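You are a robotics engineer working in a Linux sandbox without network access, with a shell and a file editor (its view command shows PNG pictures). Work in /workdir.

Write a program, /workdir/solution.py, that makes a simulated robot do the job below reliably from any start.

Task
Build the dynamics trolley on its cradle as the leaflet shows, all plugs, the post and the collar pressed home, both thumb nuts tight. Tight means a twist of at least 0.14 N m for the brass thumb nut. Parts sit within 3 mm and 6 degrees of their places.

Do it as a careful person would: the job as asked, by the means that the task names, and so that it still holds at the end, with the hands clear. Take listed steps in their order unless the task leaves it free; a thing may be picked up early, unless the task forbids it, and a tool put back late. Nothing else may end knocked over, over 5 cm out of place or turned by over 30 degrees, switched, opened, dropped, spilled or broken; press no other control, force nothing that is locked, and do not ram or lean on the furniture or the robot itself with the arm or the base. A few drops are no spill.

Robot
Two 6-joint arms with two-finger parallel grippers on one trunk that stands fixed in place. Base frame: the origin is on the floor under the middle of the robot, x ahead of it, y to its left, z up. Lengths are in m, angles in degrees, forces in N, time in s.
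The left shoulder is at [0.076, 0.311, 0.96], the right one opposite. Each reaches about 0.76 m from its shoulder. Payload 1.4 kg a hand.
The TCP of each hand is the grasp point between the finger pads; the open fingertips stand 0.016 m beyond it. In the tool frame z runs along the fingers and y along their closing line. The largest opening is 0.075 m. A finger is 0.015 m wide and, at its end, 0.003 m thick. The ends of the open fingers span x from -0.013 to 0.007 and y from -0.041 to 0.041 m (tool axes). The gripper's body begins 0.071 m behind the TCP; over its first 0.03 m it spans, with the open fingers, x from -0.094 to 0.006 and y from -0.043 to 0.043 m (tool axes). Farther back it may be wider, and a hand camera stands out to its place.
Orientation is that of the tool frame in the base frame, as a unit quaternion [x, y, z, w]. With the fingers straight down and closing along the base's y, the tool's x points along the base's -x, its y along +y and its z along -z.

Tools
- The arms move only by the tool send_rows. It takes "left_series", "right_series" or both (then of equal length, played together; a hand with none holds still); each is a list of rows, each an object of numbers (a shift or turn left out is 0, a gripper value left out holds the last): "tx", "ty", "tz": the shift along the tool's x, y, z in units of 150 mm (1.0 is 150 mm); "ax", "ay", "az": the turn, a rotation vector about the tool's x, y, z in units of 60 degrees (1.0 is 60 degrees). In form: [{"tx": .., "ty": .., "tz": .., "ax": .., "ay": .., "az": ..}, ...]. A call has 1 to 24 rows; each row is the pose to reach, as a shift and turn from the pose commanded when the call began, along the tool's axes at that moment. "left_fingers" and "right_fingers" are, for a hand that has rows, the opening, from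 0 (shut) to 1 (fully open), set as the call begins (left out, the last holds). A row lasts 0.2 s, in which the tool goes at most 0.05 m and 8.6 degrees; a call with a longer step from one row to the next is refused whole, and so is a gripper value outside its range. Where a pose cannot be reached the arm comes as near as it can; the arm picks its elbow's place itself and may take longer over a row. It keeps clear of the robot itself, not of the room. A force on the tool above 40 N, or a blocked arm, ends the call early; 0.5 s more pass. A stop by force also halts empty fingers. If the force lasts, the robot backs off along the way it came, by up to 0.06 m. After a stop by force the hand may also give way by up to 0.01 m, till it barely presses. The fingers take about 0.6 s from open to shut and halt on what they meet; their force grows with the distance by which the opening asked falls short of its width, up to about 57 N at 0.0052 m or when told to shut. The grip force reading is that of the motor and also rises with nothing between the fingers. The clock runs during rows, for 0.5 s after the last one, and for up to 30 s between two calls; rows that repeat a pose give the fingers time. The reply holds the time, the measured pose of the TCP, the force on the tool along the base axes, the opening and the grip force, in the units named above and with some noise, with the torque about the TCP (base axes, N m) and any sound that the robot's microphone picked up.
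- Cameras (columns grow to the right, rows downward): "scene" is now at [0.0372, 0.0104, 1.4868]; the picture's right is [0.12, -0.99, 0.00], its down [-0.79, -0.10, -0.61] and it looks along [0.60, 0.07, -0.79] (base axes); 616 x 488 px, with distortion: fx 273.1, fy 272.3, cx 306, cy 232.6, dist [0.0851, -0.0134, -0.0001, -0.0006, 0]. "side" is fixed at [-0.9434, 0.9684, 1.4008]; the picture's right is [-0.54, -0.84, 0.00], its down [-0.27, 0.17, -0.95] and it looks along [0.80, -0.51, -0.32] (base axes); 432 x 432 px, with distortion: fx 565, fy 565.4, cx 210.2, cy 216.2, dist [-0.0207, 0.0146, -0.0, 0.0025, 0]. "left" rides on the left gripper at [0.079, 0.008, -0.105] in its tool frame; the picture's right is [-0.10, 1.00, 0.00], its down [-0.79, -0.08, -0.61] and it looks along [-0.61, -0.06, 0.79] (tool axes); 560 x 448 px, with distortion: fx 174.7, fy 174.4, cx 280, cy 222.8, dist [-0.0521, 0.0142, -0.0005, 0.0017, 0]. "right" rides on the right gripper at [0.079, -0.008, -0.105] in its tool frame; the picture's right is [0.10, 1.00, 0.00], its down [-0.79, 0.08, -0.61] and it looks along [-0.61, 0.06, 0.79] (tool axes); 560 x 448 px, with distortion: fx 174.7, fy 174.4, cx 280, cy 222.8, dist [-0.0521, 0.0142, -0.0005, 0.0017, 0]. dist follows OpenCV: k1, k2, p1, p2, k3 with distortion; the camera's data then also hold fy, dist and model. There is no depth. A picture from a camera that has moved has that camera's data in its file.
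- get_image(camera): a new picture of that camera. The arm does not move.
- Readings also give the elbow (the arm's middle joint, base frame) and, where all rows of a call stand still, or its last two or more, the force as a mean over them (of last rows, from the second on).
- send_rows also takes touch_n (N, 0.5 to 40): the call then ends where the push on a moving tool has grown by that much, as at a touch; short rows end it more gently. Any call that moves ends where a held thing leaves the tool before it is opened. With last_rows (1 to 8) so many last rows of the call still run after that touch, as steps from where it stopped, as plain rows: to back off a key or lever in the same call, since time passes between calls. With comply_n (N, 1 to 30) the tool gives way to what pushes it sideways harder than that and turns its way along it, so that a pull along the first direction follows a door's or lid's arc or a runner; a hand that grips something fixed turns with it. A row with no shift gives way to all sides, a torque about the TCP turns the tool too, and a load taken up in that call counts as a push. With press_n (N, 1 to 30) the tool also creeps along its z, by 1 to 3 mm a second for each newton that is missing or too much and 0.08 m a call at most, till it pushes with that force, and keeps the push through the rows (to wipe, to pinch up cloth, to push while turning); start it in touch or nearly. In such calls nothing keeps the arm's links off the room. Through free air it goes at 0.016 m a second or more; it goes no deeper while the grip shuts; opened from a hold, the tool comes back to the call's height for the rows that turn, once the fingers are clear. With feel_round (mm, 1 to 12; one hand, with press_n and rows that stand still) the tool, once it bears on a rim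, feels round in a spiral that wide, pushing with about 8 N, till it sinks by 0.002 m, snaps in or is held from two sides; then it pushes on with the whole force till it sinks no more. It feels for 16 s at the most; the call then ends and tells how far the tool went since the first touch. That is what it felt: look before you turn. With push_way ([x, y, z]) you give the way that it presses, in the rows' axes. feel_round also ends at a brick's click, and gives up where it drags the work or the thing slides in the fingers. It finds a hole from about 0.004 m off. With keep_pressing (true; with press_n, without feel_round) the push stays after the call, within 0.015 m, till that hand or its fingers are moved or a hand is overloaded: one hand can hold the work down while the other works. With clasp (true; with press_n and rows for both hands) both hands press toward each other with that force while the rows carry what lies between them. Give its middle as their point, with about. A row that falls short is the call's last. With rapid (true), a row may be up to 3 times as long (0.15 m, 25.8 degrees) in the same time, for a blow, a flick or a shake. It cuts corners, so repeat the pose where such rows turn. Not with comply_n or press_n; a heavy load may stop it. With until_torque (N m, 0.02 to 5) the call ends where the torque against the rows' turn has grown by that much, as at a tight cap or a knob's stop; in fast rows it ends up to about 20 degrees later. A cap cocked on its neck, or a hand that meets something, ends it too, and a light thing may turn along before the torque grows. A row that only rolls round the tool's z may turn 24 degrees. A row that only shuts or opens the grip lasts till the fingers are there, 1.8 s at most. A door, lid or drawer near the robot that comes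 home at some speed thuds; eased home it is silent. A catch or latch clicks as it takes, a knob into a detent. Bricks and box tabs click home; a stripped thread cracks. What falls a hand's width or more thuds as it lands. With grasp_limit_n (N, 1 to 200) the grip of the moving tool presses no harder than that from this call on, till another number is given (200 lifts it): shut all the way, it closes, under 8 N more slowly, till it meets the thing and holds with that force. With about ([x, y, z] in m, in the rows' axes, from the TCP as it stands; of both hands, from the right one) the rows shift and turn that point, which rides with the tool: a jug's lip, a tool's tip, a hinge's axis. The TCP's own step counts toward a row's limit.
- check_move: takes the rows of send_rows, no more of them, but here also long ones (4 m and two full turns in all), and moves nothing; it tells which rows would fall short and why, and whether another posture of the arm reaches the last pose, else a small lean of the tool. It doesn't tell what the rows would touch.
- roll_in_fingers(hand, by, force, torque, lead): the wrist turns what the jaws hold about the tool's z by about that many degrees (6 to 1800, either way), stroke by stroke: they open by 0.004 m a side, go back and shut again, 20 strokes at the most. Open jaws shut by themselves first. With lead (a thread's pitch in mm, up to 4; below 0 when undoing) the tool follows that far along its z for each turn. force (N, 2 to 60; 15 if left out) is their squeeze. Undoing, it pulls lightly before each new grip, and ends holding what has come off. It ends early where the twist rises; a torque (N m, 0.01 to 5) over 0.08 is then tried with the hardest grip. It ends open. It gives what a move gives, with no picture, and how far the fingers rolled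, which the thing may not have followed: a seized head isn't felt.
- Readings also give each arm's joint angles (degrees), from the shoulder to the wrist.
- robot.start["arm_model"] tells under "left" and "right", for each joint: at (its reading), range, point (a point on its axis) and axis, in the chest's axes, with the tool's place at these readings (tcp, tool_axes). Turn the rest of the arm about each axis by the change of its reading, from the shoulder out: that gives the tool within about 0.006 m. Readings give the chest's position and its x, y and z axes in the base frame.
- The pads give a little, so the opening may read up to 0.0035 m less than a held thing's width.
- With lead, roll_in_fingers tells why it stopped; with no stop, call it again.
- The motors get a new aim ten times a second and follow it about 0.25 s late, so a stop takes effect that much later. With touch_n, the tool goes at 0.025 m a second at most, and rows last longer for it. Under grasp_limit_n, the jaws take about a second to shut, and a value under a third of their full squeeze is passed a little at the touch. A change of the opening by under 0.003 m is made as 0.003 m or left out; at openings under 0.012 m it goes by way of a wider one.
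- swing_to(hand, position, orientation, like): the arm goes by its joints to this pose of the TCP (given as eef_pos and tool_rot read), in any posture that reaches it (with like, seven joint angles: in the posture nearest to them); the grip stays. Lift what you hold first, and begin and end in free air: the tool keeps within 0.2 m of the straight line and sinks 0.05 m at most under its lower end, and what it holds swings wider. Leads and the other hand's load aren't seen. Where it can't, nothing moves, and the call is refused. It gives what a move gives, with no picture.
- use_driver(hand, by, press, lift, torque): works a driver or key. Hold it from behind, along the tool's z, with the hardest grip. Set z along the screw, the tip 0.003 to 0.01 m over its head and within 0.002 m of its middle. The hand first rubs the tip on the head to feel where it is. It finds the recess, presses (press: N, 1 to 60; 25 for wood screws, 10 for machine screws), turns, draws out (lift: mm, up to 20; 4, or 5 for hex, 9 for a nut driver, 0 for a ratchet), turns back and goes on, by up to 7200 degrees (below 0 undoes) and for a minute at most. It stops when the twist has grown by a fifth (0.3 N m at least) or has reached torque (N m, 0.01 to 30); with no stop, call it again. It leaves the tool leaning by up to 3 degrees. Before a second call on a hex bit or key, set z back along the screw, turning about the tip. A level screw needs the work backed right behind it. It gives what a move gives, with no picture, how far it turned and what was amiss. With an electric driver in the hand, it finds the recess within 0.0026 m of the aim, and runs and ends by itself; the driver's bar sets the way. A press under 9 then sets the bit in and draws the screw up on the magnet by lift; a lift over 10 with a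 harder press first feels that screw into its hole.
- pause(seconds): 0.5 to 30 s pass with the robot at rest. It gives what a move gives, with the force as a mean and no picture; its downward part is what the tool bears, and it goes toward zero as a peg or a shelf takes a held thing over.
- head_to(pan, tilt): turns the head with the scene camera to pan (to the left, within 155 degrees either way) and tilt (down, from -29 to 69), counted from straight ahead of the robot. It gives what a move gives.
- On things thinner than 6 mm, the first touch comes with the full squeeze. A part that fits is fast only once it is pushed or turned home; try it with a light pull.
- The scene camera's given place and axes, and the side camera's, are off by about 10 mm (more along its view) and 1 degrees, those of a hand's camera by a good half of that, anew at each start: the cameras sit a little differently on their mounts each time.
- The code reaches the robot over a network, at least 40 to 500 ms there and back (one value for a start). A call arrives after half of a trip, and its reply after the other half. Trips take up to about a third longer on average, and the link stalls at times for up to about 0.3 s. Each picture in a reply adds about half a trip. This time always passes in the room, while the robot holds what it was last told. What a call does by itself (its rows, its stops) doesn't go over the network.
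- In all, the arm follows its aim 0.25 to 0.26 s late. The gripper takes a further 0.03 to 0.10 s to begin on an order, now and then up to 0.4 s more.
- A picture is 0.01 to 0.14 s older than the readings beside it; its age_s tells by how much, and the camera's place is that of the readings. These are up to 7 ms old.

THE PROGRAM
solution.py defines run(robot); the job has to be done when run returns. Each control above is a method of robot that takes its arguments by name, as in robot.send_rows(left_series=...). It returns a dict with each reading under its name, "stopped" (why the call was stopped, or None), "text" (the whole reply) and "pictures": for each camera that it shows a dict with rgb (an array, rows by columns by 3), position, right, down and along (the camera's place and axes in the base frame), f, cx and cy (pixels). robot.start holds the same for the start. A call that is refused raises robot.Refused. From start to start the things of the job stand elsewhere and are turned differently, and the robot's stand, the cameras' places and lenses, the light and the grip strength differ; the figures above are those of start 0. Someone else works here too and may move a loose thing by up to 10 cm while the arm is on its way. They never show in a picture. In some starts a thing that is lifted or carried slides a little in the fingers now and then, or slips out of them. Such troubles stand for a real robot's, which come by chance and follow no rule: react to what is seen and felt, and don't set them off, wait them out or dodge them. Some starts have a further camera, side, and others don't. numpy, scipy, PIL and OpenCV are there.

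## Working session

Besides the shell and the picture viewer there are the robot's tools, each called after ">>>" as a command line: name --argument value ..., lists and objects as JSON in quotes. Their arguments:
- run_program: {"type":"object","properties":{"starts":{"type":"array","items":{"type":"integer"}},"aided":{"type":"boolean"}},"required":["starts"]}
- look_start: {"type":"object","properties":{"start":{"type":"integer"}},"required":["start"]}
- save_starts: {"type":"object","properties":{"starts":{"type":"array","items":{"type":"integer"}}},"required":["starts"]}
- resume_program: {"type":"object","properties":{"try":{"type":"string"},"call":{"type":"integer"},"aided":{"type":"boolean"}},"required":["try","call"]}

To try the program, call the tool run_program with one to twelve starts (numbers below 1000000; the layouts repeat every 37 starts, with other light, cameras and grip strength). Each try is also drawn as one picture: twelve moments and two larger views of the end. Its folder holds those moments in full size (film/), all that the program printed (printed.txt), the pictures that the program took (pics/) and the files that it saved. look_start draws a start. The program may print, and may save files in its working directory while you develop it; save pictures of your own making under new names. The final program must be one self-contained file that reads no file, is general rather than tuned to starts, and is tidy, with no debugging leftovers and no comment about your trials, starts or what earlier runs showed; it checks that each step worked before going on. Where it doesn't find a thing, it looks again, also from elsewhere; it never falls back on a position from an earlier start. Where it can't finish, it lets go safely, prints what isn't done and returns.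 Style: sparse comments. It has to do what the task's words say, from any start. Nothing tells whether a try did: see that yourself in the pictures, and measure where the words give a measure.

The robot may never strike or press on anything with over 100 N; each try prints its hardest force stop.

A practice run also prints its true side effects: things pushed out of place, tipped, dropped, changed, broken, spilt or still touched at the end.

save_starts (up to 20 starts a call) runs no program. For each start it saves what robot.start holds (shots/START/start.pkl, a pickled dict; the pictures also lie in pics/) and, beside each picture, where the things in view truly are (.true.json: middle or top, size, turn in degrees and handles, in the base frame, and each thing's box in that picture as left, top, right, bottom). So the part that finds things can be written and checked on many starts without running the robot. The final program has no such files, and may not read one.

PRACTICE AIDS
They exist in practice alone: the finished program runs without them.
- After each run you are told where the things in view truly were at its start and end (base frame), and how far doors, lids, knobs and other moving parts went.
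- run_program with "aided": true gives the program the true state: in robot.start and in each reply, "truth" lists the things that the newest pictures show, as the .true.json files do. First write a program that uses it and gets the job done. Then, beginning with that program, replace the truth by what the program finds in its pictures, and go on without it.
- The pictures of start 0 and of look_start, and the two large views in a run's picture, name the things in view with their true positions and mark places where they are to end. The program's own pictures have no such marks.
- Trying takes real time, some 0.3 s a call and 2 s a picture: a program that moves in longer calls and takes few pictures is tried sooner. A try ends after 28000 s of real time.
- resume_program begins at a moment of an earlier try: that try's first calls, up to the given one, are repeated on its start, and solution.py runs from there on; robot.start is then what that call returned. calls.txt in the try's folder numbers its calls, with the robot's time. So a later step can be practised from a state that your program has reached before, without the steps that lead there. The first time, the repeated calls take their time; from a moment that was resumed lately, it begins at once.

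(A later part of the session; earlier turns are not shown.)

```bash
cd /workdir && cat src/f_hand.py src/g_cell.py
```

```text
class Hand:
    """One arm. Its joints trail their aim by their friction, and they and its base truly stand off their readings."""

    STIFFNESS = np.array([66, 66, 66, 9.5, 9.5, 9.5]) * 1000
    DRIFT = np.radians([0.17, 0.17, 0.2, 0.4, 0.35, 0.3])
    SCATTER = np.radians([0.07, 0.08, 0.09, 0.07, 0.06, 0.06])

    def __init__(self, belief, name, start):
        self.belief, self.name, self.side = belief, name, 1 if name == 'left' else -1
        self.chain = Chain(start['arm_model'][name], np.array(start['chest position']))
        self.parent, self.local = None, np.zeros(15)
        self.slot = belief.enrol(self, np.r_[np.radians([0.6, 0.8, 0.8, 3.5, 3.5, 3.5]), self.DRIFT, 3.5, 3.5, 3.5])
        # The readings are about right at the fingertips in a middle posture, whatever the joints' errors.
        middle = at(380, 300 * self.side, 830) @ turn(EY, 180)
        self.shifts = np.c_[-self.chain.jacobian(self.chain.solve(middle), middle[:3, 3])[:3], np.zeros((3, 6)), np.eye(3)]
        self.q = np.radians(start[name + '_joint angles'])[self.chain.used]
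        self.read(start)
        self.picture = Picture(start['pictures'][name])
        self.mount = inv(self.chain.pose(self.q)) @ self.picture.stated
        self.camera = Body(belief, name, None, self, self.mount, spread((3.5, 3.5, 7), 0.5))
        self.aim, self.synced, self.asked = self.q, False, self.opening
        self.drag, self.trim = np.radians([0.22, 0.22, 0.17, 0.4, 0.55, 0.6]), np.radians([-0.08, -0.17, -0.1, 0, 0, 0])
        self.stiction = np.radians([0, 0.35, 0.25, 0.15, 0.1, 0.2])
        self.held, self.width, self.emptied, self._cache = None, 0, False, (None, None)
        self.home = self.chain.solve(at(290, 450 * self.side, 980) @ turn(EY, 180))

    @property
    def error(self):
        return self.local[:6] + self.local[6:12]

    @property
    def base(self):
        return at(*self.shifts @ self.local)

    @property
    def pose(self):
        key = np.r_[self.q, self.local]
        if not np.array_equal(key, self._cache[0]):
            self._cache = key, self.pose_at(self.q)
        return self._cache[1]

    @property
    def bias(self):
        """How far off the aim has to lie for the joints to bear no load but what the hand carries."""
        if not self.held or self.held.parent is not self:
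            return self.trim
        return self.trim + self.held.kind.weight * self.jacobian(self.held.middle)[2] / self.STIFFNESS

    @property
    def shape(self):
        return hand_shape(self.name, round(self.opening * 4) / 4)

    def nudge(self, change):
        self.local = self.local + change

    def twists(self):
        out = np.zeros((6, len(self.belief.cover)))
        out[:, self.slot] = np.c_[np.tile(self.jacobian(np.zeros(3)), 2), np.zeros((6, 3))] + np.eye(6, 3) @ self.shifts
        return out

    def jacobian(self, point):
        return self.chain.jacobian(self.q + self.error, point - self.base[:3, 3])

    def joints(self, T):
        return self.chain.solve(inv(self.base) @ T) - self.error

    def pose_at(self, q):
        return self.base @ self.chain.pose(q + self.error)

    def room(self, T, ease=0):
        q = self.chain.solve(inv(self.base) @ T)
        return np.minimum(self.chain.room(q - self.error, ease), np.nan_to_num(np.degrees(q[..., 2]) - 22 + ease, nan=-99.0))

    def read(self, reply):
        """Takes a reply's readings; the tool's pose and the elbow refine the rounded joint angles."""
        def value(key):
            return np.array(reply[f'{self.name}_{key}'])

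        q = np.radians(value('joint angles'))[self.chain.used]
        T, points, axes = self.chain.frames(q)
        J = self.chain.jacobian(q, T[:3, 3])
        elbow = np.cross(axes, points[2] - points).T * (np.arange(6) < 2)
        gap = np.r_[np.zeros(6), (value('eef_pos') * 1000 - T[:3, 3]) / 0.08, (value('elbow') * 1000 - points[2]) / 0.15,
                    rotvec(Rotation.from_quat(value('tool_rot')).as_matrix() @ T[:3, :3].T) / 9e-4]
        A = np.vstack([np.eye(6) / 6e-4, J[:3] / 0.08, elbow / 0.15, J[3:] / 9e-4])
        self.moved_to(q + np.linalg.lstsq(A, gap, rcond=None)[0])
        self.opening, self.force, self.torque = float(value('opening')) * 1000, value('ft_force'), value('ft_torque')

    def moved_to(self, q):
        """Part of the arm's error changes with its posture, and is forgotten as it moves."""
        keep = np.exp(-np.degrees(np.abs(q - self.q).max()) / 25)
        own, cover = self.slot.start + np.arange(6, 12), self.belief.cover
        cover[own] *= keep
        cover[:, own] *= keep
        cover[own, own] += (1 - keep ** 2) * self.DRIFT ** 2
        self.q, self.local = q, self.local * np.repeat([1, keep, 1], (6, 6, 3))

    def friction(self, q):
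        """How far each joint trails its aim; that grows with the weight it bears."""
        T, points, axes = self.chain.frames(q)
        middles = np.array([points[1:3].mean(0), points[2:4].mean(0), points[4], apply(T, (-30, 0, -100))])
        torques = (np.cross(middles - points[:, None], EZ) * axes[:, None]).sum(2)
        borne = np.arange(4) >= np.array([0, 0, 1, 2, 3, 3])[:, None]
        return self.drag + 0.11 * np.abs(torques * borne @ (9.8, 11.8, 7.8, 8.8)) / self.STIFFNESS

    def lead(self, path):
        """Aims that draw the joints along a path against their friction."""
        aims, last = [], self.q
        pull = np.clip((self.aim - self.bias - self.q) / self.friction(self.q), -1, 1)
        for q in path:
            pull = np.clip(pull + (q - last) / np.radians(0.08), -1, 1)
            aims.append(q + self.bias + pull * self.friction(q))
            last = q
        return aims

    def spheres(self, q):
        """Middles of balls of radius 42 that cover the arm's links."""
        points = apply(self.base, self.chain.frames(q + self.error)[1])
        return np.vstack([points[0]] + [np.linspace(points[j], points[j + 1], n) for j, n in ((1, 7), (2, 7), (3, 3))])
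class Trouble(Exception):
    """A step did not work as meant."""


FAULTS = Trouble, ArithmeticError, ValueError, cv2.error
EASE = 12


class Cell:
    """The robot and what it knows of the table: looking, clearances and moves."""

    def __init__(self, robot):
        self.robot, self.belief = robot, Belief()
        self.hands = [Hand(self.belief, name, robot.start) for name in HANDS]
        top, others = room_shapes(520, 0)
        self.table = Body(self.belief, 'table', top, None, at(z=TABLE), spread((0, 0, 1.5), 0))
        self.room = Body(self.belief, 'room', others, None, np.eye(4), np.zeros(6))
        self.head = Body(self.belief, 'scene', None, None, np.eye(4), np.zeros(6))
        self.things, self.current = [], None

    def other(self, hand):
        return self.hands[hand is self.hands[0]]

    def bodies(self):
        return self.hands + self.things + [self.table, self.room]

    def take_picture(self, hand):
        name = hand.name if hand else 'scene'
        picture = Picture(self.robot.get_image(camera=name)['pictures'][name])
        if hand:
            hand.moved_to(hand.chain.solve(picture.stated @ inv(hand.mount)))
            hand.picture = picture
        return picture

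    def look(self, hand, *wanted):
        """Takes a picture with a hand's camera; returns how well each wanted body shows in it."""
        picture = self.take_picture(hand)
        if not hand.held and hand.opening > 20:
            self.belief.fit(picture, hand.camera, self.bodies(), [hand])
        return self.belief.see(picture, hand.camera, self.bodies(), wanted)

    def gaps(self, tools, points, limit, ignore=(), only=None):
        """For each tool pose, the least distance of points in its frame to the things around."""
        world = apply(tools, points)
        best = np.full(world.shape[:-2], float(limit))
        low, high = world.reshape(-1, 3).min(0), world.reshape(-1, 3).max(0)
        for body in self.things + [self.table, self.room] if only is None else only:
            if body not in ignore and body.parent not in self.hands:
                T = body.pose
                corners = apply(T, body.shape.corners)
                if (corners.min(0) - limit < high).all() and (corners.max(0) + limit > low).all():
                    best = np.minimum(best, body.shape.distance(apply(inv(T), world), limit).min(-1))
        return best

    def load_points(self, hand):
        points = hand_points(hand.name, hand.opening)
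        return np.vstack([points, apply(hand.held.local, hand.held.shape.skin(5))]) if hand.held else points

    def arms_gap(self, hand, q, other_q, limit, links_only=False):
        """The least distance between the two arms, with what they hold."""
        other = self.other(hand)
        mine, theirs = hand.spheres(q), other.spheres(other_q)
        T, U = hand.pose_at(q), other.pose_at(other_q)
        best = min(limit, norm(mine[:, None] - theirs).min() - 84)
        for arm, tool, balls in ((hand, T, theirs), (other, U, mine)):
            best = min(best, arm.shape.distance(apply(inv(tool), balls), limit + 42).min() - 42)
        if not links_only and norm(T[:3, 3] - U[:3, 3]) < 480:
            points = apply(inv(U) @ T, self.load_points(hand))
            best = min(best, other.shape.distance(points, limit).min())
            if other.held:
                best = min(best, other.held.shape.distance(apply(inv(other.held.local), points), limit).min())
        return best

    def clearance(self, hand, path, limit):
        links = self.room.shape.distance(np.array([hand.spheres(q)[4:] for q in path]), limit + 50).min(1) - 50
        return np.minimum(links, self.gaps(np.array([hand.pose_at(q) for q in path]), self.load_points(hand), limit))

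    def is_free(self, hand, path):
        """Whether a path keeps well clear of everything, or draws clear of what is close at its ends."""
        other = self.other(hand).q
        tips = np.array([apply(hand.pose_at(q), [(0, 0, 30), (90, 0, -110), (-90, 0, -80)]) for q in path])
        run = np.r_[0, np.cumsum(norm(np.diff(tips, axis=0)).max(1) + 1e-6)]

        def keeps(gap, limit, spacing):
            along = np.linspace(0, run[-1], int(run[-1] / spacing) + 2)
            gaps = gap(np.array([np.interp(along, run, joint) for joint in path.T]).T)
            ends = np.minimum(gaps[0] + 0.25 * np.maximum(along - 25, 0), gaps[-1] + 0.25 * np.maximum(along[::-1] - 25, 0))
            return (gaps >= np.minimum(ends, limit) - 1.5).all()

        return (hand.chain.room(path, EASE).min() > min(hand.chain.room(path[0], EASE), 0) - 0.5
                and all(keeps(lambda qs: self.clearance(hand, qs, 22), 22, spacing) for spacing in (40, 9))
                and keeps(lambda qs: np.array([self.arms_gap(hand, q, other, 32) for q in qs]), 32, 22))

    def call(self, control, **arguments):
        try:
            reply = control(**arguments)
        except self.robot.Refused as refusal:
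            raise Trouble(f'a move was refused: {refusal}') from None
        if self.current and 'snap' in (reply.get('heard') or ''):
            self.current.snapped = True
        for hand in self.hands:
            hand.read(reply)
        return reply

    def send(self, hand, aims, opening=None, **options):
        """Plays joint aims as rows."""
        if not np.isfinite(aims).all():
            raise Trouble(f'the {hand.name} arm cannot reach')
        scale = np.repeat([150, np.pi / 3], 3)
        if opening is not None:
            hand.asked = float(np.clip(opening, 0, 75))
            options[hand.name + '_fingers'] = hand.asked / 75
        rows, last = [], hand.aim
        for aim in aims:
            d = unstep(inv(hand.chain.pose(last)) @ hand.chain.pose(aim))
            count = int(max(norm(d[:3]) / 42, np.degrees(norm(d[3:])) / 7.8)) + 1
            rows += list(np.linspace(last, aim, count + 1)[1:])
            last = aim
        for first in range(0, len(rows), 24):
            back, part = inv(hand.chain.pose(hand.aim)), rows[first:first + 24]
            series = [dict(zip(('tx', 'ty', 'tz', 'ax', 'ay', 'az'), (unstep(back @ hand.chain.pose(q)) / scale).tolist()))
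                      for q in part]
            reply = self.call(self.robot.send_rows, **{hand.name + '_series': series}, **options)
            hand.aim = part[-1]
            if reply['stopped']:
                for each in self.hands:
                    each.aim, each.synced = each.q, False
                hand.emptied = 'left the tool' in reply['stopped']
                raise Trouble(f'the {hand.name} arm stopped: {reply["stopped"]}')
            if 'out of reach' in reply['text']:
                hand.synced = False
                raise Trouble(f'the {hand.name} arm fell short')
        return reply

    def relax(self, hand, opening=None, **options):
        """Takes the load off the joints where they stand, and works the fingers."""
        self.send(hand, [hand.q + hand.bias] * 2, opening, **options)

    def follow(self, hand, path, rest=1, free=True, **options):
        """Draws the joints along a path; in free air their friction is learnt from where they end."""
        before = hand.q
        aims = hand.lead(path)
        self.send(hand, aims + aims[-1:] * rest, **options)
        goal = hand.pose_at(path[-1])
        if free and hand.synced and (norm(goal[:3, 3] - hand.pose[:3, 3]) > 14 or angle(goal, hand.pose) > 4):
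            hand.synced = False
            raise Trouble(f'the {hand.name} arm is held up')
        pull = (hand.aim - hand.bias - path[-1]) / hand.friction(path[-1])
        moved = (np.abs(pull) > 0.99) & (np.abs(hand.q - before) > np.radians(0.1))
        miss = np.clip(path[-1] - hand.q, -0.008, 0.008) * moved * (free and hand.q[2] > np.radians(42))
        hand.drag = np.clip(hand.drag + 0.15 * miss * pull, 0.001, 0.02)
        hand.trim = hand.trim + 0.12 * miss

    def slide(self, hand, T, pace=12.0, **options):
        """Moves the tool in a straight line."""
        if hand.room(T, EASE) < -0.5:
            raise Trouble(f'the {hand.name} arm cannot reach')
        start = hand.pose
        count = int(max(norm(T[:3, 3] - start[:3, 3]), 3 * angle(start, T)) / pace) + 1
        tools = np.array([blend(start, T, (k + 1) / count) for k in range(count)])
        if hand.room(tools, EASE).min() < -0.5:
            raise Trouble(f'the {hand.name} arm cannot reach')
        self.follow(hand, list(hand.joints(tools)), **options)

    def route(self, hand, goal, detours=27):
        """A free path of the joints to the goal, or None."""
        def raised(q, height):
            for lift in (height, height / 2, 0):
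                T = at(z=lift) @ hand.pose_at(q)
                if lift == 0 or hand.room(T) > 0:
                    return hand.joints(T)

        def backed(q):
            T = hand.pose_at(q) @ at(z=-70)
            return hand.joints(T) if hand.room(T) > 0 else q

        tops = [[raised(hand.q, h), raised(goal, h)] for h in (60, 140)] + [[backed(hand.q), backed(goal)]]
        ways = [[]] + tops + [[a, hand.home, b] for a, b in tops]
        ways += [[tops[k % 3][0], (hand.q + goal + hand.home) / 3 + self.belief.random.normal(0, 0.3, 6), tops[k // 3 % 3][1]]
                 for k in range(detours)]
        for way in ways:
            path = [hand.q]
            for q in way + [goal]:
                A, B = hand.pose_at(path[-1]), hand.pose_at(q)
                size = max(norm(A[:3, 3] - B[:3, 3]) / 28, angle(A, B) / 6, np.degrees(np.abs(q - path[-1]).max()) / 6)
                path += list(np.linspace(path[-1], q, int(size) + 2)[1:])
            if self.is_free(hand, np.array(path)):
                return path[1:]
        return None

    def travel(self, hand, goal, opening=None, shoo=True):
        """Goes to a pose or to joint angles through free air; shoo sends the other arm out of the way if need be."""
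        goal = hand.joints(goal) if goal.ndim == 2 else goal
        if hand.chain.room(goal, EASE) < 0:
            raise Trouble(f'the {hand.name} arm cannot reach')
        other = self.other(hand)
        path = self.route(hand, goal) if not shoo or self.arms_gap(hand, goal, other.q, 22) >= 22 else None
        if path is None and shoo and np.abs(other.q - other.home).max() > 0.1:
            away = self.route(other, other.home)
            if away:
                self.follow(other, away)
            path = self.route(hand, goal)
        if path is None:
            raise Trouble(f'the {hand.name} arm has no free way')
        self.follow(hand, path, opening=opening)
        if not hand.synced and min(self.clearance(hand, [hand.q], 25)[0], self.arms_gap(hand, hand.q, other.q, 25)) >= 20:
            self.swing(hand, goal)

    def swing(self, hand, q):
        """An absolute move, after which the commanded pose is known again."""
        T = hand.chain.pose(q)
        self.call(self.robot.swing_to, hand=hand.name, position=(T[:3, 3] / 1000).tolist(),
                  orientation=Rotation.from_matrix(T[:3, :3]).as_quat().tolist(), like=np.insert(np.degrees(q), 2, 0).tolist())
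        hand.aim, hand.synced = q, True

    def settle(self, hand, T, point, slack, tries=7):
        """Creeps to the pose till a point that rides with the tool is within slack; returns the miss in slacks.

        Its miss is counted after the shoulder alone has brought it to the right height."""
        local = apply(inv(T), point)
        for left in range(tries, -1, -1):
            now = hand.pose
            J = hand.jacobian(apply(now, local))
            weights = np.eye(6)
            weights[:2, 2] = -J[:2, 1] / J[2, 1]
            weights /= slack[:, None]
            miss = weights @ np.r_[point - apply(now, local), rotvec(T[:3, :3] @ now[:3, :3].T)]
            size = max(norm(miss[:2]), np.abs(miss[2:]).max())
            if size < 1 or not left:
                return size
            # Each joint that moves may stick or jump, so as few as possible do.
            options = []
            for use in itertools.product((False, True), repeat=6):
                A = weights @ J * use
                change = np.linalg.solve(A.T @ A + np.eye(6) * 300, A.T @ miss)
                if any(use):
                    scatter = np.hypot(hand.SCATTER, 0.25 * change)
                    options.append((((miss - A @ change) ** 2).sum() + ((A * scatter) ** 2).sum(), change))
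            self.jog(hand, min(options, key=lambda option: option[0])[1])

    def jog(self, hand, change):
        """Moves joints by a little. Small steps are made as short pulses, which do not overshoot."""
        way, size, before = np.sign(change), np.abs(change), hand.q
        rest = hand.q + hand.bias
        pulsed = (size < np.radians(0.45)) & (np.arange(6) > 0)
        first = rest + way * (hand.friction(hand.q) + np.where(pulsed, hand.stiction + 1.6 * size, size))
        then = np.where(pulsed, rest + change, first)
        self.send(hand, [np.where(way != 0, aim, hand.aim) for aim in (first, then)])
        short = np.clip(size - (hand.q - before) * way, -0.004, 0.004) * np.abs(way)
        hand.stiction = np.clip(hand.stiction + 0.8 * short * pulsed, -0.003, 0.012)
        hand.drag = np.clip(hand.drag + 0.4 * short * ~pulsed * (short < 0.7 * size), 0.001, 0.02)

    def push_aim(self, hand, force, point):
        load = hand.jacobian(point)[:3].T @ force / hand.STIFFNESS
        return hand.q + hand.bias + load + np.sign(load) * np.minimum(np.abs(load), hand.friction(hand.q))

    def push(self, hand, force, point):
        """Leans on what the hand touches, with a force at a point."""
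        goal = self.push_aim(hand, force, point)
        count = int(np.degrees(np.abs(goal - hand.aim).max()) / 4) + 1
        self.send(hand, list(np.linspace(hand.aim, goal, count + 1)[1:]) + [goal])
```

```bash
cd /workdir && cat src/h_find.py src/i_plan.py
```

```text
class Finder(Cell):
    """Finds the cradle, the boards and the parts."""

    HEAD_POSES = ((0, 52), (20, 48), (-20, 48), (0, 62))

    def __init__(self, robot):
        super().__init__(robot)
        self.kinds, self.parts, self.boards = make_kinds(), [], []
        self.cradle = self.add('cradle', cradle_shape(), self.table, np.eye(4))
        self.chassis = self.add('chassis', chassis_shape(), self.cradle, np.eye(4), (0.6, 0.6, 0.2), (0.1, 0.1, 0.5))
        for extras, places in BOARDS:
            board = self.add('board', Shape(BOARD, *extras), self.table, np.eye(4))
            self.boards.append(board)
            for name, place in places:
                kind = self.kinds[name]
                part = self.add(name, kind.shape, board, place, (0.6, 0.6, 0.3), (0.4, 0.4, 0.5))
                part.kind, part.seated, part.snapped, part.turned = kind, False, False, 0
                self.parts.append(part)

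    def add(self, name, shape, parent, local, shift=0, degrees=0):
        body = Body(self.belief, name, shape, parent, local, np.zeros(6))
        body.loosen(spread(shift, degrees))
        body.found = True
        self.things.append(body)
        return body

    def family(self, body):
        return [body] + [member for child in self.things if child.parent is body for member in self.family(child)]

    def park(self):
        for hand in self.hands:
            if np.abs(hand.q - hand.home).max() > 0.1:
                self.travel(hand, hand.home)

    def overview(self, pan, tilt):
        self.call(self.robot.head_to, pan=pan, tilt=tilt)
        picture = self.take_picture(None)
        self.head.put(None, picture.stated, np.zeros(6))
        self.head.loosen(spread((8, 8, 15), 1.0), picture.stated)
        return picture

    def top_view(self, picture, camera, height):
        """Points in a level plane over the table, and their tones as under a neutral light."""
        grid = np.stack(np.meshgrid(np.arange(170, 900, 3.0), np.arange(-800, 800, 3.0), TABLE + height, indexing='ij'), -1)[:, :, 0]
        local = apply(inv(camera.pose), grid)
        uv = picture.project(local)
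        tones, seen = lookup(picture.tones(0.7), uv), picture.inside(uv) & (local[..., 2] > 0)
        middle = seen & (np.abs(grid[..., 0] - 520) < 220) & (np.abs(grid[..., 1]) < 650)
        tones = tones - np.median(tones[middle], 0) + tone(1.07 * np.array(GREY))
        return grid, np.where(seen[..., None], tones, 9)

    @staticmethod
    def spots(grid, likeness, size, count):
        """The middles of the best patches of about that size."""
        score = cv2.GaussianBlur(likeness.astype(np.float32), (0, 0), size / 10)
        for _ in range(count):
            k = np.unravel_index(score.argmax(), score.shape)
            if score[k] > 0.08:
                yield grid[k]
            score[norm(grid - grid[k]) < size] = 0

    def guess(self, picture, camera, body, poses, reach, blur):
        """Tries the body at each pose with level shifts within reach; returns the best scores and shifted poses."""
        bodies, scores, shifted = self.bodies(), np.zeros(len(poses)), list(poses)
        wanted = [bodies.index(b) for b in self.family(body)]
        for n, pose in enumerate(poses):
            body.local = inv(body.parent.pose) @ pose
            outline = Outline(picture, camera.pose, [(b.shape, b.pose) for b in bodies], wanted, 2.0)
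            if len(outline.uv) >= 10:
                pick = self.belief.random.permutation(len(outline.uv))[:160]
                slope = outline.slope[pick, :, :2]
                line = np.linspace(-reach, reach, min(int(reach * np.median(norm(slope)) / blur) * 2 + 3, 31))
                shifts = np.array(list(itertools.product(line, line)))
                uv = outline.uv[pick] + np.einsum('nij,kj->kni', slope, shifts)
                score = (outline.match(uv, blur, 1.2 * blur + 0.5, pick) - 0.15).sum(1) / np.sqrt(len(pick))
                scores[n], shifted[n] = score.max(), at(*shifts[score.argmax()]) @ pose
        body.local = inv(body.parent.pose) @ shifted[scores.argmax()]
        return scores, shifted

    def viewpoints(self, hand, point, distance, aside=-0.3):
        """Tool poses from which the hand's camera sees the point clear of the fingers, the sight lines, and their lengths."""
        heading = np.degrees(np.arctan2(*(point - hand.chain.points[0])[1::-1]))
        yaws = np.array([at(*point) @ turn(EZ, heading + a) for a in range(-100, 101, 20)])
        pitches = np.array([turn(EY, 180 - a) for a in range(-15, 106, 15)])
        rolls = np.array([turn(EZ, a) for a in range(-120, 121, 30)])
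        backs = np.array([at(*-hand.mount[:3, 3] - k * distance * unit(np.array([aside, 0, 1]))) for k in (1, 1.2, 1.45, 1.75, 2.1)])
        tools = (yaws[:, None, None, None] @ pitches[:, None, None] @ rolls[:, None] @ backs).reshape(-1, 4, 4)
        tools = tools[hand.room(tools) > 8]
        if len(tools):
            tools = tools[self.gaps(tools, hand_points(hand.name, hand.opening, False), 25) >= 25]
        sights = point - (tools @ hand.mount)[:, :3, 3]
        return tools, unit(sights), norm(sights)

    def view(self, hand, point, distance, choice=0):
        """Takes the camera to a viewpoint; each choice looks from another side."""
        tools, sights, lengths = self.viewpoints(hand, point, distance)
        costs = 50 * (lengths / distance + sights[:, 2]) + 0.15 * np.degrees(np.abs(hand.joints(tools) - hand.home)[:, 3:]).sum(1)
        for _ in range(choice if len(tools) else 0):
            costs += 100 * (sights @ sights[costs.argmin()] > 0.83)
        for T in tools[np.argsort(costs)]:
            if self.clearance(hand, [hand.joints(T)], 20)[0] >= 20:
                self.travel(hand, T)
                return True
        return False

    def nearest_hands(self, point):
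        return sorted(self.hands, key=lambda hand: norm(hand.chain.points[0] - point))

    def on_table(self):
        return [b for root in [self.cradle] + self.boards + self.parts if root.parent is self.table and root.found for b in self.family(root)]

    def surroundings(self, part):
        root = part
        while root.parent in self.things:
            root = root.parent
        if root is part and part.parent not in self.hands:
            return [b for b in self.on_table() if b is not part and norm(b.pose[:3, 3] - part.pose[:3, 3]) < 300]
        return [b for b in self.family(root) if b is not part]

    def showing(self, part, eyes):
        """How well a part's edges match the last pictures of some hands."""
        bodies, total, count = self.bodies(), 0, 0
        for eye in eyes:
            outline = Outline(eye.picture, eye.camera.pose, [(b.shape, b.pose) for b in bodies], [bodies.index(part)])
            if len(outline.uv):
                share = min(len(outline.uv), 60)
                total, count = total + share * outline.match().mean(), count + share
        return total / (count + 5)

    def locate(self, part, eyes, guesses, frame=None):
        """Fits a part to those pictures from one guess after another, till it shows well. A guess is a place and its doubt."""
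        before, best = self.belief.save(), (-np.inf, None, None)
        for n, (local, doubt) in enumerate(guesses):
            for order in itertools.permutations(eyes) if n else [eyes]:
                self.belief.restore(before)
                part.local = local
                part.loosen(doubt, frame)
                for eye in order:
                    self.belief.fit(eye.picture, eye.camera, self.bodies(), [part])
                score = self.showing(part, eyes)
                merit = score - (0.16 / len(eyes) + 0.02 * min(n, 4)) * (n > 0)
                if merit > best[0]:
                    best = merit, score, self.belief.save()
            if best[1] > (0.62 if n < 2 else 0.4):
                break
        self.belief.restore(best[2])
        return best[1]

    def find_fixtures(self):
        fixtures = [(self.cradle, BLUE, 45, 150)] + [(board, WOOD, 22, 260) for board in self.boards]
        for pan, tilt in self.HEAD_POSES:
            picture = self.overview(pan, tilt)
            for body, *_ in fixtures:
                body.local = at(z=-2000)
            for body, colour, height, size in fixtures:
                grid, tones = self.top_view(picture, self.head, height)
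                spots = self.spots(grid, likeness(tones, colour), size, 3)
                poses = [at(x, y, TABLE) @ turn(EZ, yaw) for x, y, _ in spots for yaw in range(-138, -40, 6)]
                self.guess(picture, self.head, body, poses, 36, 1.6)
                body.put(self.table, body.local, spread((25, 25, 0.2), (0.05, 0.05, 4)))
            scores = self.belief.see(picture, self.head, self.bodies(), self.on_table())
            if all(scores.get(body, 0) > 0.45 for body, *_ in fixtures):
                self.table.shape, self.room.shape = room_shapes(*self.cradle.pose[:2, 3])
                return scores
        raise Trouble('the cradle and the boards were not found')

    def survey(self):
        for hand in self.hands:
            self.swing(hand, hand.q)
        for hand in self.hands:
            self.travel(hand, hand.home)
        seen = self.find_fixtures()
        for hand, board in zip(self.hands, sorted(self.boards, key=lambda b: -b.pose[1, 3])):
            for fixture in (board, self.cradle):
                for choice in range(3):
                    self.view(hand, fixture.middle, 270, choice)
                    scores = self.look(hand, *self.family(fixture))
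                    if scores.get(fixture, 0) > 0.45:
                        seen.update((body, max(score, seen.get(body, 0))) for body, score in scores.items())
                        break
                else:
                    raise Trouble(f'the {hand.name} camera does not show the {fixture.name}')
            self.travel(hand, hand.home)
        for part in self.parts:
            if seen.get(part, 0) < 0.25:
                self.lose(part)
        return seen

    def lose(self, part, near=None):
        """Takes a part out of the known scene; near is where to look for it first."""
        if part.found:
            part.near = part.pose[:3, 3] if near is None else near
        part.put(self.table, at(z=-2000), np.zeros(6))
        part.found = False

    def strange(self, picture, camera, colour):
        """Where on the table a small patch of a colour shows that nothing known explains."""
        grid, tones = self.top_view(picture, camera, 18)
        eye = camera.pose[:3, 3]
        colours = cast(eye, unit(grid - eye).reshape(-1, 3), [(b.shape, b.pose) for b in self.bodies()])[2].reshape(grid.shape)
        known = tone(cv2.GaussianBlur(np.abs(colours).astype(np.float32), (0, 0), 1))
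        way = tone(np.array(colour)) - known
        share = np.clip(((tones - known) * way).sum(-1) / ((way ** 2).sum(-1) + 0.03), 0, 1.3)
        like = np.minimum(share, 1) * np.exp(-0.5 * (norm(tones - known - share[..., None] * way) / 0.2) ** 2)
        over_table = self.table.shape.distance(apply(inv(self.table.pose), grid), 30) < 19
        like = (like * (colours[..., 0] >= 0) * over_table).astype(np.float32)
        return grid, np.maximum(like - cv2.medianBlur((like * 255).astype(np.uint8), 25) / 255, 0)

    def inspect(self, part, spot):
        """Looks at a spot from two sides to see if and how the part lies there."""
        hand = self.nearest_hands(spot)[0]
        heights = spot[2] + 60 - np.arange(0, 80.0)
        column = np.c_[np.tile(spot[:2], (80, 1)), heights][:, None]
        floor = heights[np.argmax(self.gaps(np.eye(4), column, 1, only=[self.table, self.cradle] + self.boards) < 0.5)]
        poses = [at(*spot[:2], floor) @ turn(EZ, yaw) @ rest for rest in resting_poses(part.kind) for yaw in range(0, 360, 10)]
        total = 0
        for choice in range(2):
            self.lose(part)
            if not self.view(hand, np.r_[spot[:2], floor + 10], 170, choice):
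                return False
            self.look(hand, *self.on_table())
            scores, poses = self.guess(hand.picture, hand.camera, part, poses, 5 if choice else 22, 1.0 if choice else 1.6)
            order = np.argsort(-(total + scores))[:40]
            total, poses = (total + scores)[order], [poses[k] for k in order]
        part.put(self.table, inv(self.table.pose) @ poses[0], spread((2, 2, 0.6), (1.5, 1.5, 5)))
        part.found = self.belief.see(hand.picture, hand.camera, self.bodies(), [part]).get(part, 0) > 0.45
        if not part.found:
            self.lose(part)
        return part.found

    def search(self, part):
        self.lose(part)
        tried = []
        for pan, tilt in self.HEAD_POSES:
            self.park()
            picture = self.overview(pan, tilt)
            self.belief.see(picture, self.head, self.bodies(), self.on_table())
            grid, like = self.strange(picture, self.head, part.kind.colour)
            like *= 0.5 + 0.5 * np.exp(-(norm((grid - part.near)[..., :2]) / 200) ** 4)
            for spot in self.spots(grid, like, 30, 3):
                if all(norm(spot - other) > 15 for other in tried):
                    tried.append(spot)
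                    if self.inspect(part, spot):
                        return self.nearest_hands(spot)[0]
        raise Trouble(f'the {part.name} was not found')

    def refind(self, part):
        """Looks from two sides whether a part is about where it should be, and searches for it if not; returns the hand that looked."""
        if part.found:
            part.loosen(spread((3, 3, 2), 5))
            point = part.middle
            hand, scores = self.nearest_hands(point)[0], []
            for choice in range(2):
                if self.view(hand, point, 170, choice):
                    scores.append(self.look(hand, *self.surroundings(part), part).get(part, 0))
            if scores and max(scores) > part.kind.shows + 0.2 and np.mean(scores) > part.kind.shows + 0.08:
                return hand
        return self.search(part)


def resting_poses(kind):
    """The ways in which a part can lie on a level surface, with its middle over the origin."""
    hard = [s for s in kind.shape.solids if s.hard]
    middle = np.average([s.corners.mean(0) for s in hard], 0, [s.hull.volume for s in hard])
    planes = Solid(np.vstack([s.corners for s in hard]), None).planes
    heights = -(planes[:, :3] @ middle + planes[:, 3])
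    poses, downs = [], []
    for k in np.argsort(heights):
        down = planes[k, :3]
        stable = (planes[:, :3] @ (middle + heights[k] * down) + planes[:, 3]).max() < 0.01
        if stable and all((kind.same[:, :3, :3] @ other @ down).max() < 0.97 for other in downs):
            downs.append(down)
            T = np.eye(4)
            side = unit(np.cross(down, (0.36, 0.48, 0.8)))
            T[:3, :3] = side, np.cross(side, down), -down
            poses.append(at(z=heights[k]) @ T @ at(*-middle))
    return poses
Grip = collections.namedtuple('Grip', 'hand pose width')
PAD = np.array([(x, 0, z) for x in np.arange(-9.7, 5.6) for z in np.arange(-9.5, 16) if x > -4.5 - (16 - z)])
TIPS = np.array([(-4.7, 0, 16), (5.8, 0, 16)])
PLAY = 7.0


def make_grips(kind):
    """Tool poses in the part's frame with their widths, costs that grow as the hold gets poorer, and a thinned choice."""
    grips = []
    for frame, half, axes in kind.holds:
        for k, degrees, flip in itertools.product(map('xyz'.index, axes), range(0, 360, 10), BOTH):
            closing = flip * np.eye(3)[k]
            ahead = turn(np.eye(3)[k], degrees)[:3, :3] @ np.eye(3)[k - 1]
            facing = np.eye(4)
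            facing[:3, :3] = np.c_[np.cross(closing, ahead), closing, ahead]
            reach = np.abs(ahead) @ half
            depths = np.arange(min(reach + 2.5, 13), max(3 - reach, -13), -0.5)
            points = hand_points('left', 2 * half[k] + 4)
            points = points[(points[:, 2] > -25) | (np.arange(len(points)) % 5 == 0)]
            for aside in (1, -2, -5, 4) if len(depths) else ():
                tools = facing @ np.array([at(aside, 0, depth - 16) for depth in depths])
                deepest = bisect.bisect(tools, False, key=lambda T: kind.shape.distance(apply(frame @ T, points), 3).min() > 1.2)
                for n, T in enumerate(tools[deepest::5 if reach < 9 else 7]):
                    pad = apply(T, PAD)
                    pad = pad[(np.abs(pad) <= np.maximum(half, 2.5)).all(1)]
                    if len(pad) >= 17 and kind.shape.distance(apply(frame @ T, points), 3).min() > 1.2:
                        lever = np.cross(apply(frame, pad.mean(0)) - kind.shape.centre, frame[:3, k])
                        cost = 70 / len(pad) + 0.025 * norm(lever * (1, 1, 1 if kind.flips else 0.3)) + 0.05 * abs(aside - 1)
                        grips.append((frame @ T, 2 * half[k], cost, degrees % 30 == 0 and aside == 1 and n % 2 == 0))
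    return tuple(map(np.array, zip(*grips)))


class Stand:
    """How well a hand, with each of some grips, gets at a part in a given pose."""

    def __init__(self, cell, hand, part, pose, grips, widths, lift, strain, rocked=False):
        self.cell, self.hand, self.part, self.widths = cell, hand, part, widths
        self.lifts = np.array([at(z=z) for z in np.arange(0, lift + 8, 8.0)])
        self.tools = pose @ part.kind.same @ grips[:, None]
        room = np.minimum(hand.room(self.tools), hand.room(self.lifts[-1] @ self.tools))
        for x, y in itertools.product(BOTH, BOTH) if rocked and part.kind.corner.any() else ():
            room = np.minimum(room, hand.room(self.lifts[-1] @ pose @ part.kind.rocked(x, y) @ inv(pose) @ self.tools) + 3)
        lean = np.degrees(np.arccos(np.clip(-self.tools[..., 2, 2], -1, 1)))
        self.costs = np.where((room > 3) & (lean < 82), strain * (lean / 40) ** 2 + 0.12 * np.maximum(16 - room, 0), np.inf)
        i, s = np.nonzero(self.costs < np.inf)
        if len(i):
            gaps = cell.gaps(self.tools[i, s], hand_points(hand.name, widths[i] + PLAY, False), 5, [part])
            self.costs[i, s] += np.where(gaps > 1, 0.1 * (5 - gaps), np.inf)
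            self.costs += 0.01 * np.nan_to_num(np.abs(np.degrees(hand.chain.solve(self.tools)[..., 5]))) / 3
        self.checked = np.zeros(self.costs.shape, bool)

    def best(self, i):
        """The cost and the tool's pose for one grip, after a close check of the clearance."""
        while True:
            s = self.costs[i].argmin()
            if self.checked[i, s] or self.costs[i, s] == np.inf:
                return self.costs[i, s], self.tools[i, s]
            points = hand_points(self.hand.name, self.widths[i] + PLAY)
            gap = self.cell.gaps(self.lifts @ self.tools[i, s], points, 5, [self.part]).min()
            self.costs[i, s] += 0.1 * (5 - gap) ** 2 if gap > 1 else np.inf
            self.checked[i, s] = True

    def choice(self, extra, count):
        """The best grips here, no two alike."""
        found = []
        for i in np.argsort(self.costs.min(1) + extra):
            if len(found) >= count or self.costs[i].min() == np.inf:
                break
            unlike = np.abs(self.tools[found, 0, :3] - self.tools[i, 0, :3]) * (25, 25, 25, 1)
            if (unlike.max((1, 2)) > 5.5).all() and self.best(i)[0] < np.inf:
                found.append(i)
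        return found


class Planner(Finder):
    """Chooses the grips that bring a part to its seat, from hand to hand if need be."""

    HANDOVER = 3.0

    def plan(self, part, holding=None, whim=0.0):
        """Returns a cost and the grips in turn. holding is the grip in which the part already is; whim varies the choice."""
        kind, seat = part.kind, part.carrier.pose @ part.place
        poses, widths, costs, plain = kind.grips
        costs = costs + whim * self.belief.random.random(len(costs))
        if holding:
            poses, widths = np.r_[poses, [holding.pose]], np.r_[widths, holding.width]
            costs, plain = np.r_[costs, 0], np.r_[plain, False]
        strain = 1.5 if kind.pressed else 1.0
        seats = {h: Stand(self, h, part, seat, poses, widths, part.travel + 10, strain, True) for h in self.hands}
        queue, order, starts, best = [], itertools.count(), {}, (np.inf, None)
        if holding:
            best = seats[holding.hand].best(len(poses) - 1)[0], [holding]
            starts[holding.hand] = [(0.0, len(poses) - 1, holding)]
        for hand in () if holding else self.hands:
            pick = Stand(self, hand, part, part.pose, poses, widths, 24, 0.5)

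            def start(i):
                cost, tool = pick.best(i)
                return cost + costs[i], i, Grip(hand, inv(part.pose) @ tool, widths[i])

            floor = pick.costs.min(1) + seats[hand].costs.min(1) + costs
            for i in np.argsort(floor):
                if floor[i] < best[0] and start(i)[0] + seats[hand].best(i)[0] < best[0]:
                    best = start(i)[0] + seats[hand].best(i)[0], [start(i)[2]]
            if best[0] > self.HANDOVER + 2:
                starts[hand] = [start(i) for i in pick.choice(costs, 70)]
        if best[0] < self.HANDOVER + 2:
            return best
        ends = {h: seats[h].choice(costs, 70) for h in self.hands}
        least = {h: min([seats[h].best(i)[0] + costs[i] for i in ends[h]], default=np.inf) for h in self.hands}
        rest = {h: self.HANDOVER + min(least[self.other(h)], least[h] + self.HANDOVER + 0.4) for h in self.hands}
        for hand, options in starts.items():
            for cost, i, grip in options:
                heapq.heappush(queue, (cost + rest[hand], next(order), cost, i, [grip], False))
        middle = np.flatnonzero(plain & (costs < 1.6))
        same = kind.same[::2] if kind.round else kind.same
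        done = set()
        while queue and queue[0][0] < best[0] and len(done) < 150:
            _, _, cost, i, chain, last = heapq.heappop(queue)
            grip = chain[-1]
            if not last and (grip.hand, i) in done:
                continue
            if len(chain) > 1 and (self.hands_gap(*chain[-2:]) < 2.5 or self.meeting(part, *chain[-2:]) is None):
                continue
            if last:
                return cost, chain
            done.add((grip.hand, i))
            taker = self.other(grip.hand)
            others = np.union1d(middle if len(chain) < 3 else [], ends[taker]).astype(int)
            tools = same @ poses[others, None]
            gaps = self.rough_gaps(grip, taker, tools, widths[others])
            for n, j in enumerate(others):
                for s in np.argsort(-gaps[n])[:3]:
                    if gaps[n, s] > 2.5:
                        total = cost + self.HANDOVER + costs[j] + 0.15 * (8 - gaps[n, s])
                        longer = chain + [Grip(taker, tools[n, s], widths[j])]
                        if j in ends[taker]:
                            whole = total + seats[taker].best(j)[0]
                            heapq.heappush(queue, (whole, next(order), whole, j, longer, True))
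                        if len(chain) < 3:
                            heapq.heappush(queue, (total + rest[taker], next(order), total, j, longer, False))
        return best

    @staticmethod
    def rough_gaps(grip, taker, tools, widths):
        """Distances between a hand that grips and the other hand at many poses."""
        gaps = np.full(tools.shape[:2], -1.0)
        n, s = np.nonzero(tools[..., :3, 2] @ grip.pose[:3, 2] < 0.6)
        shape = hand_shape(grip.hand.name, round(grip.width + PLAY / 2))
        for fine, stride in ((False, 1), (True, 7)):
            if len(n):
                points = hand_points(taker.name, widths[n] + PLAY / 2, fine)[:, ::stride]
                gaps[n, s] = shape.distance(apply(inv(grip.pose) @ tools[n, s], points), 8).min(1)
                n, s = n[gaps[n, s] > 2.5], s[gaps[n, s] > 2.5]
        return gaps

    @staticmethod
    def hands_gap(first, second):
        """The least distance between two hands on one part, as either opens and backs away."""
        backing, least = np.array([at(z=-z) for z in (0, 10, 22, 40)]), 8
        for one, two in ((first, second), (second, first)):
            points = apply(inv(one.pose) @ two.pose @ backing, hand_points(two.hand.name, two.width + PLAY))
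            least = min(least, hand_shape(one.hand.name, round(one.width)).distance(points, 8).min())
            if least < 2.5:
                break
        return least

    def meeting(self, part, giver, taker):
        """A pose of the part over the free table at which both hands hold it at ease, or None."""
        random = np.random.default_rng(1)
        poses = np.tile(np.eye(4), (2500, 1, 1))
        poses[:, :3, :3] = Rotation.random(len(poses), random).as_matrix()
        poses[:, :3, 3] = random.uniform((-170, -60, 130), (-100, 60, 260), (len(poses), 3)) + self.cradle.pose[:3, 3] * (1, 0.5, 1)
        room = np.minimum(giver.hand.room(poses @ giver.pose), taker.hand.room(poses @ taker.pose))
        good = np.flatnonzero(room > 10)
        poses, room = poses[good], room[good]
        for grip in (giver, taker) if len(good) else ():
            room = np.minimum(room, grip.hand.room(poses @ grip.pose @ at(z=-45)))
        for k in np.argsort(0.05 * poses[:, 2, 3] - np.minimum(room, 28))[:25]:
            tools = [poses[k] @ grip.pose for grip in (giver, taker)]
            free = min(self.gaps(T, hand_points(grip.hand.name, 75), 25, [part]) for T, grip in zip(tools, (giver, taker)))
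            joints = giver.hand.joints(tools[0]), taker.hand.joints(tools[1])
            if room[k] > 10 and free >= 25 and self.arms_gap(giver.hand, *joints, 30, links_only=True) >= 20:
                return poses[k]
        return None
```

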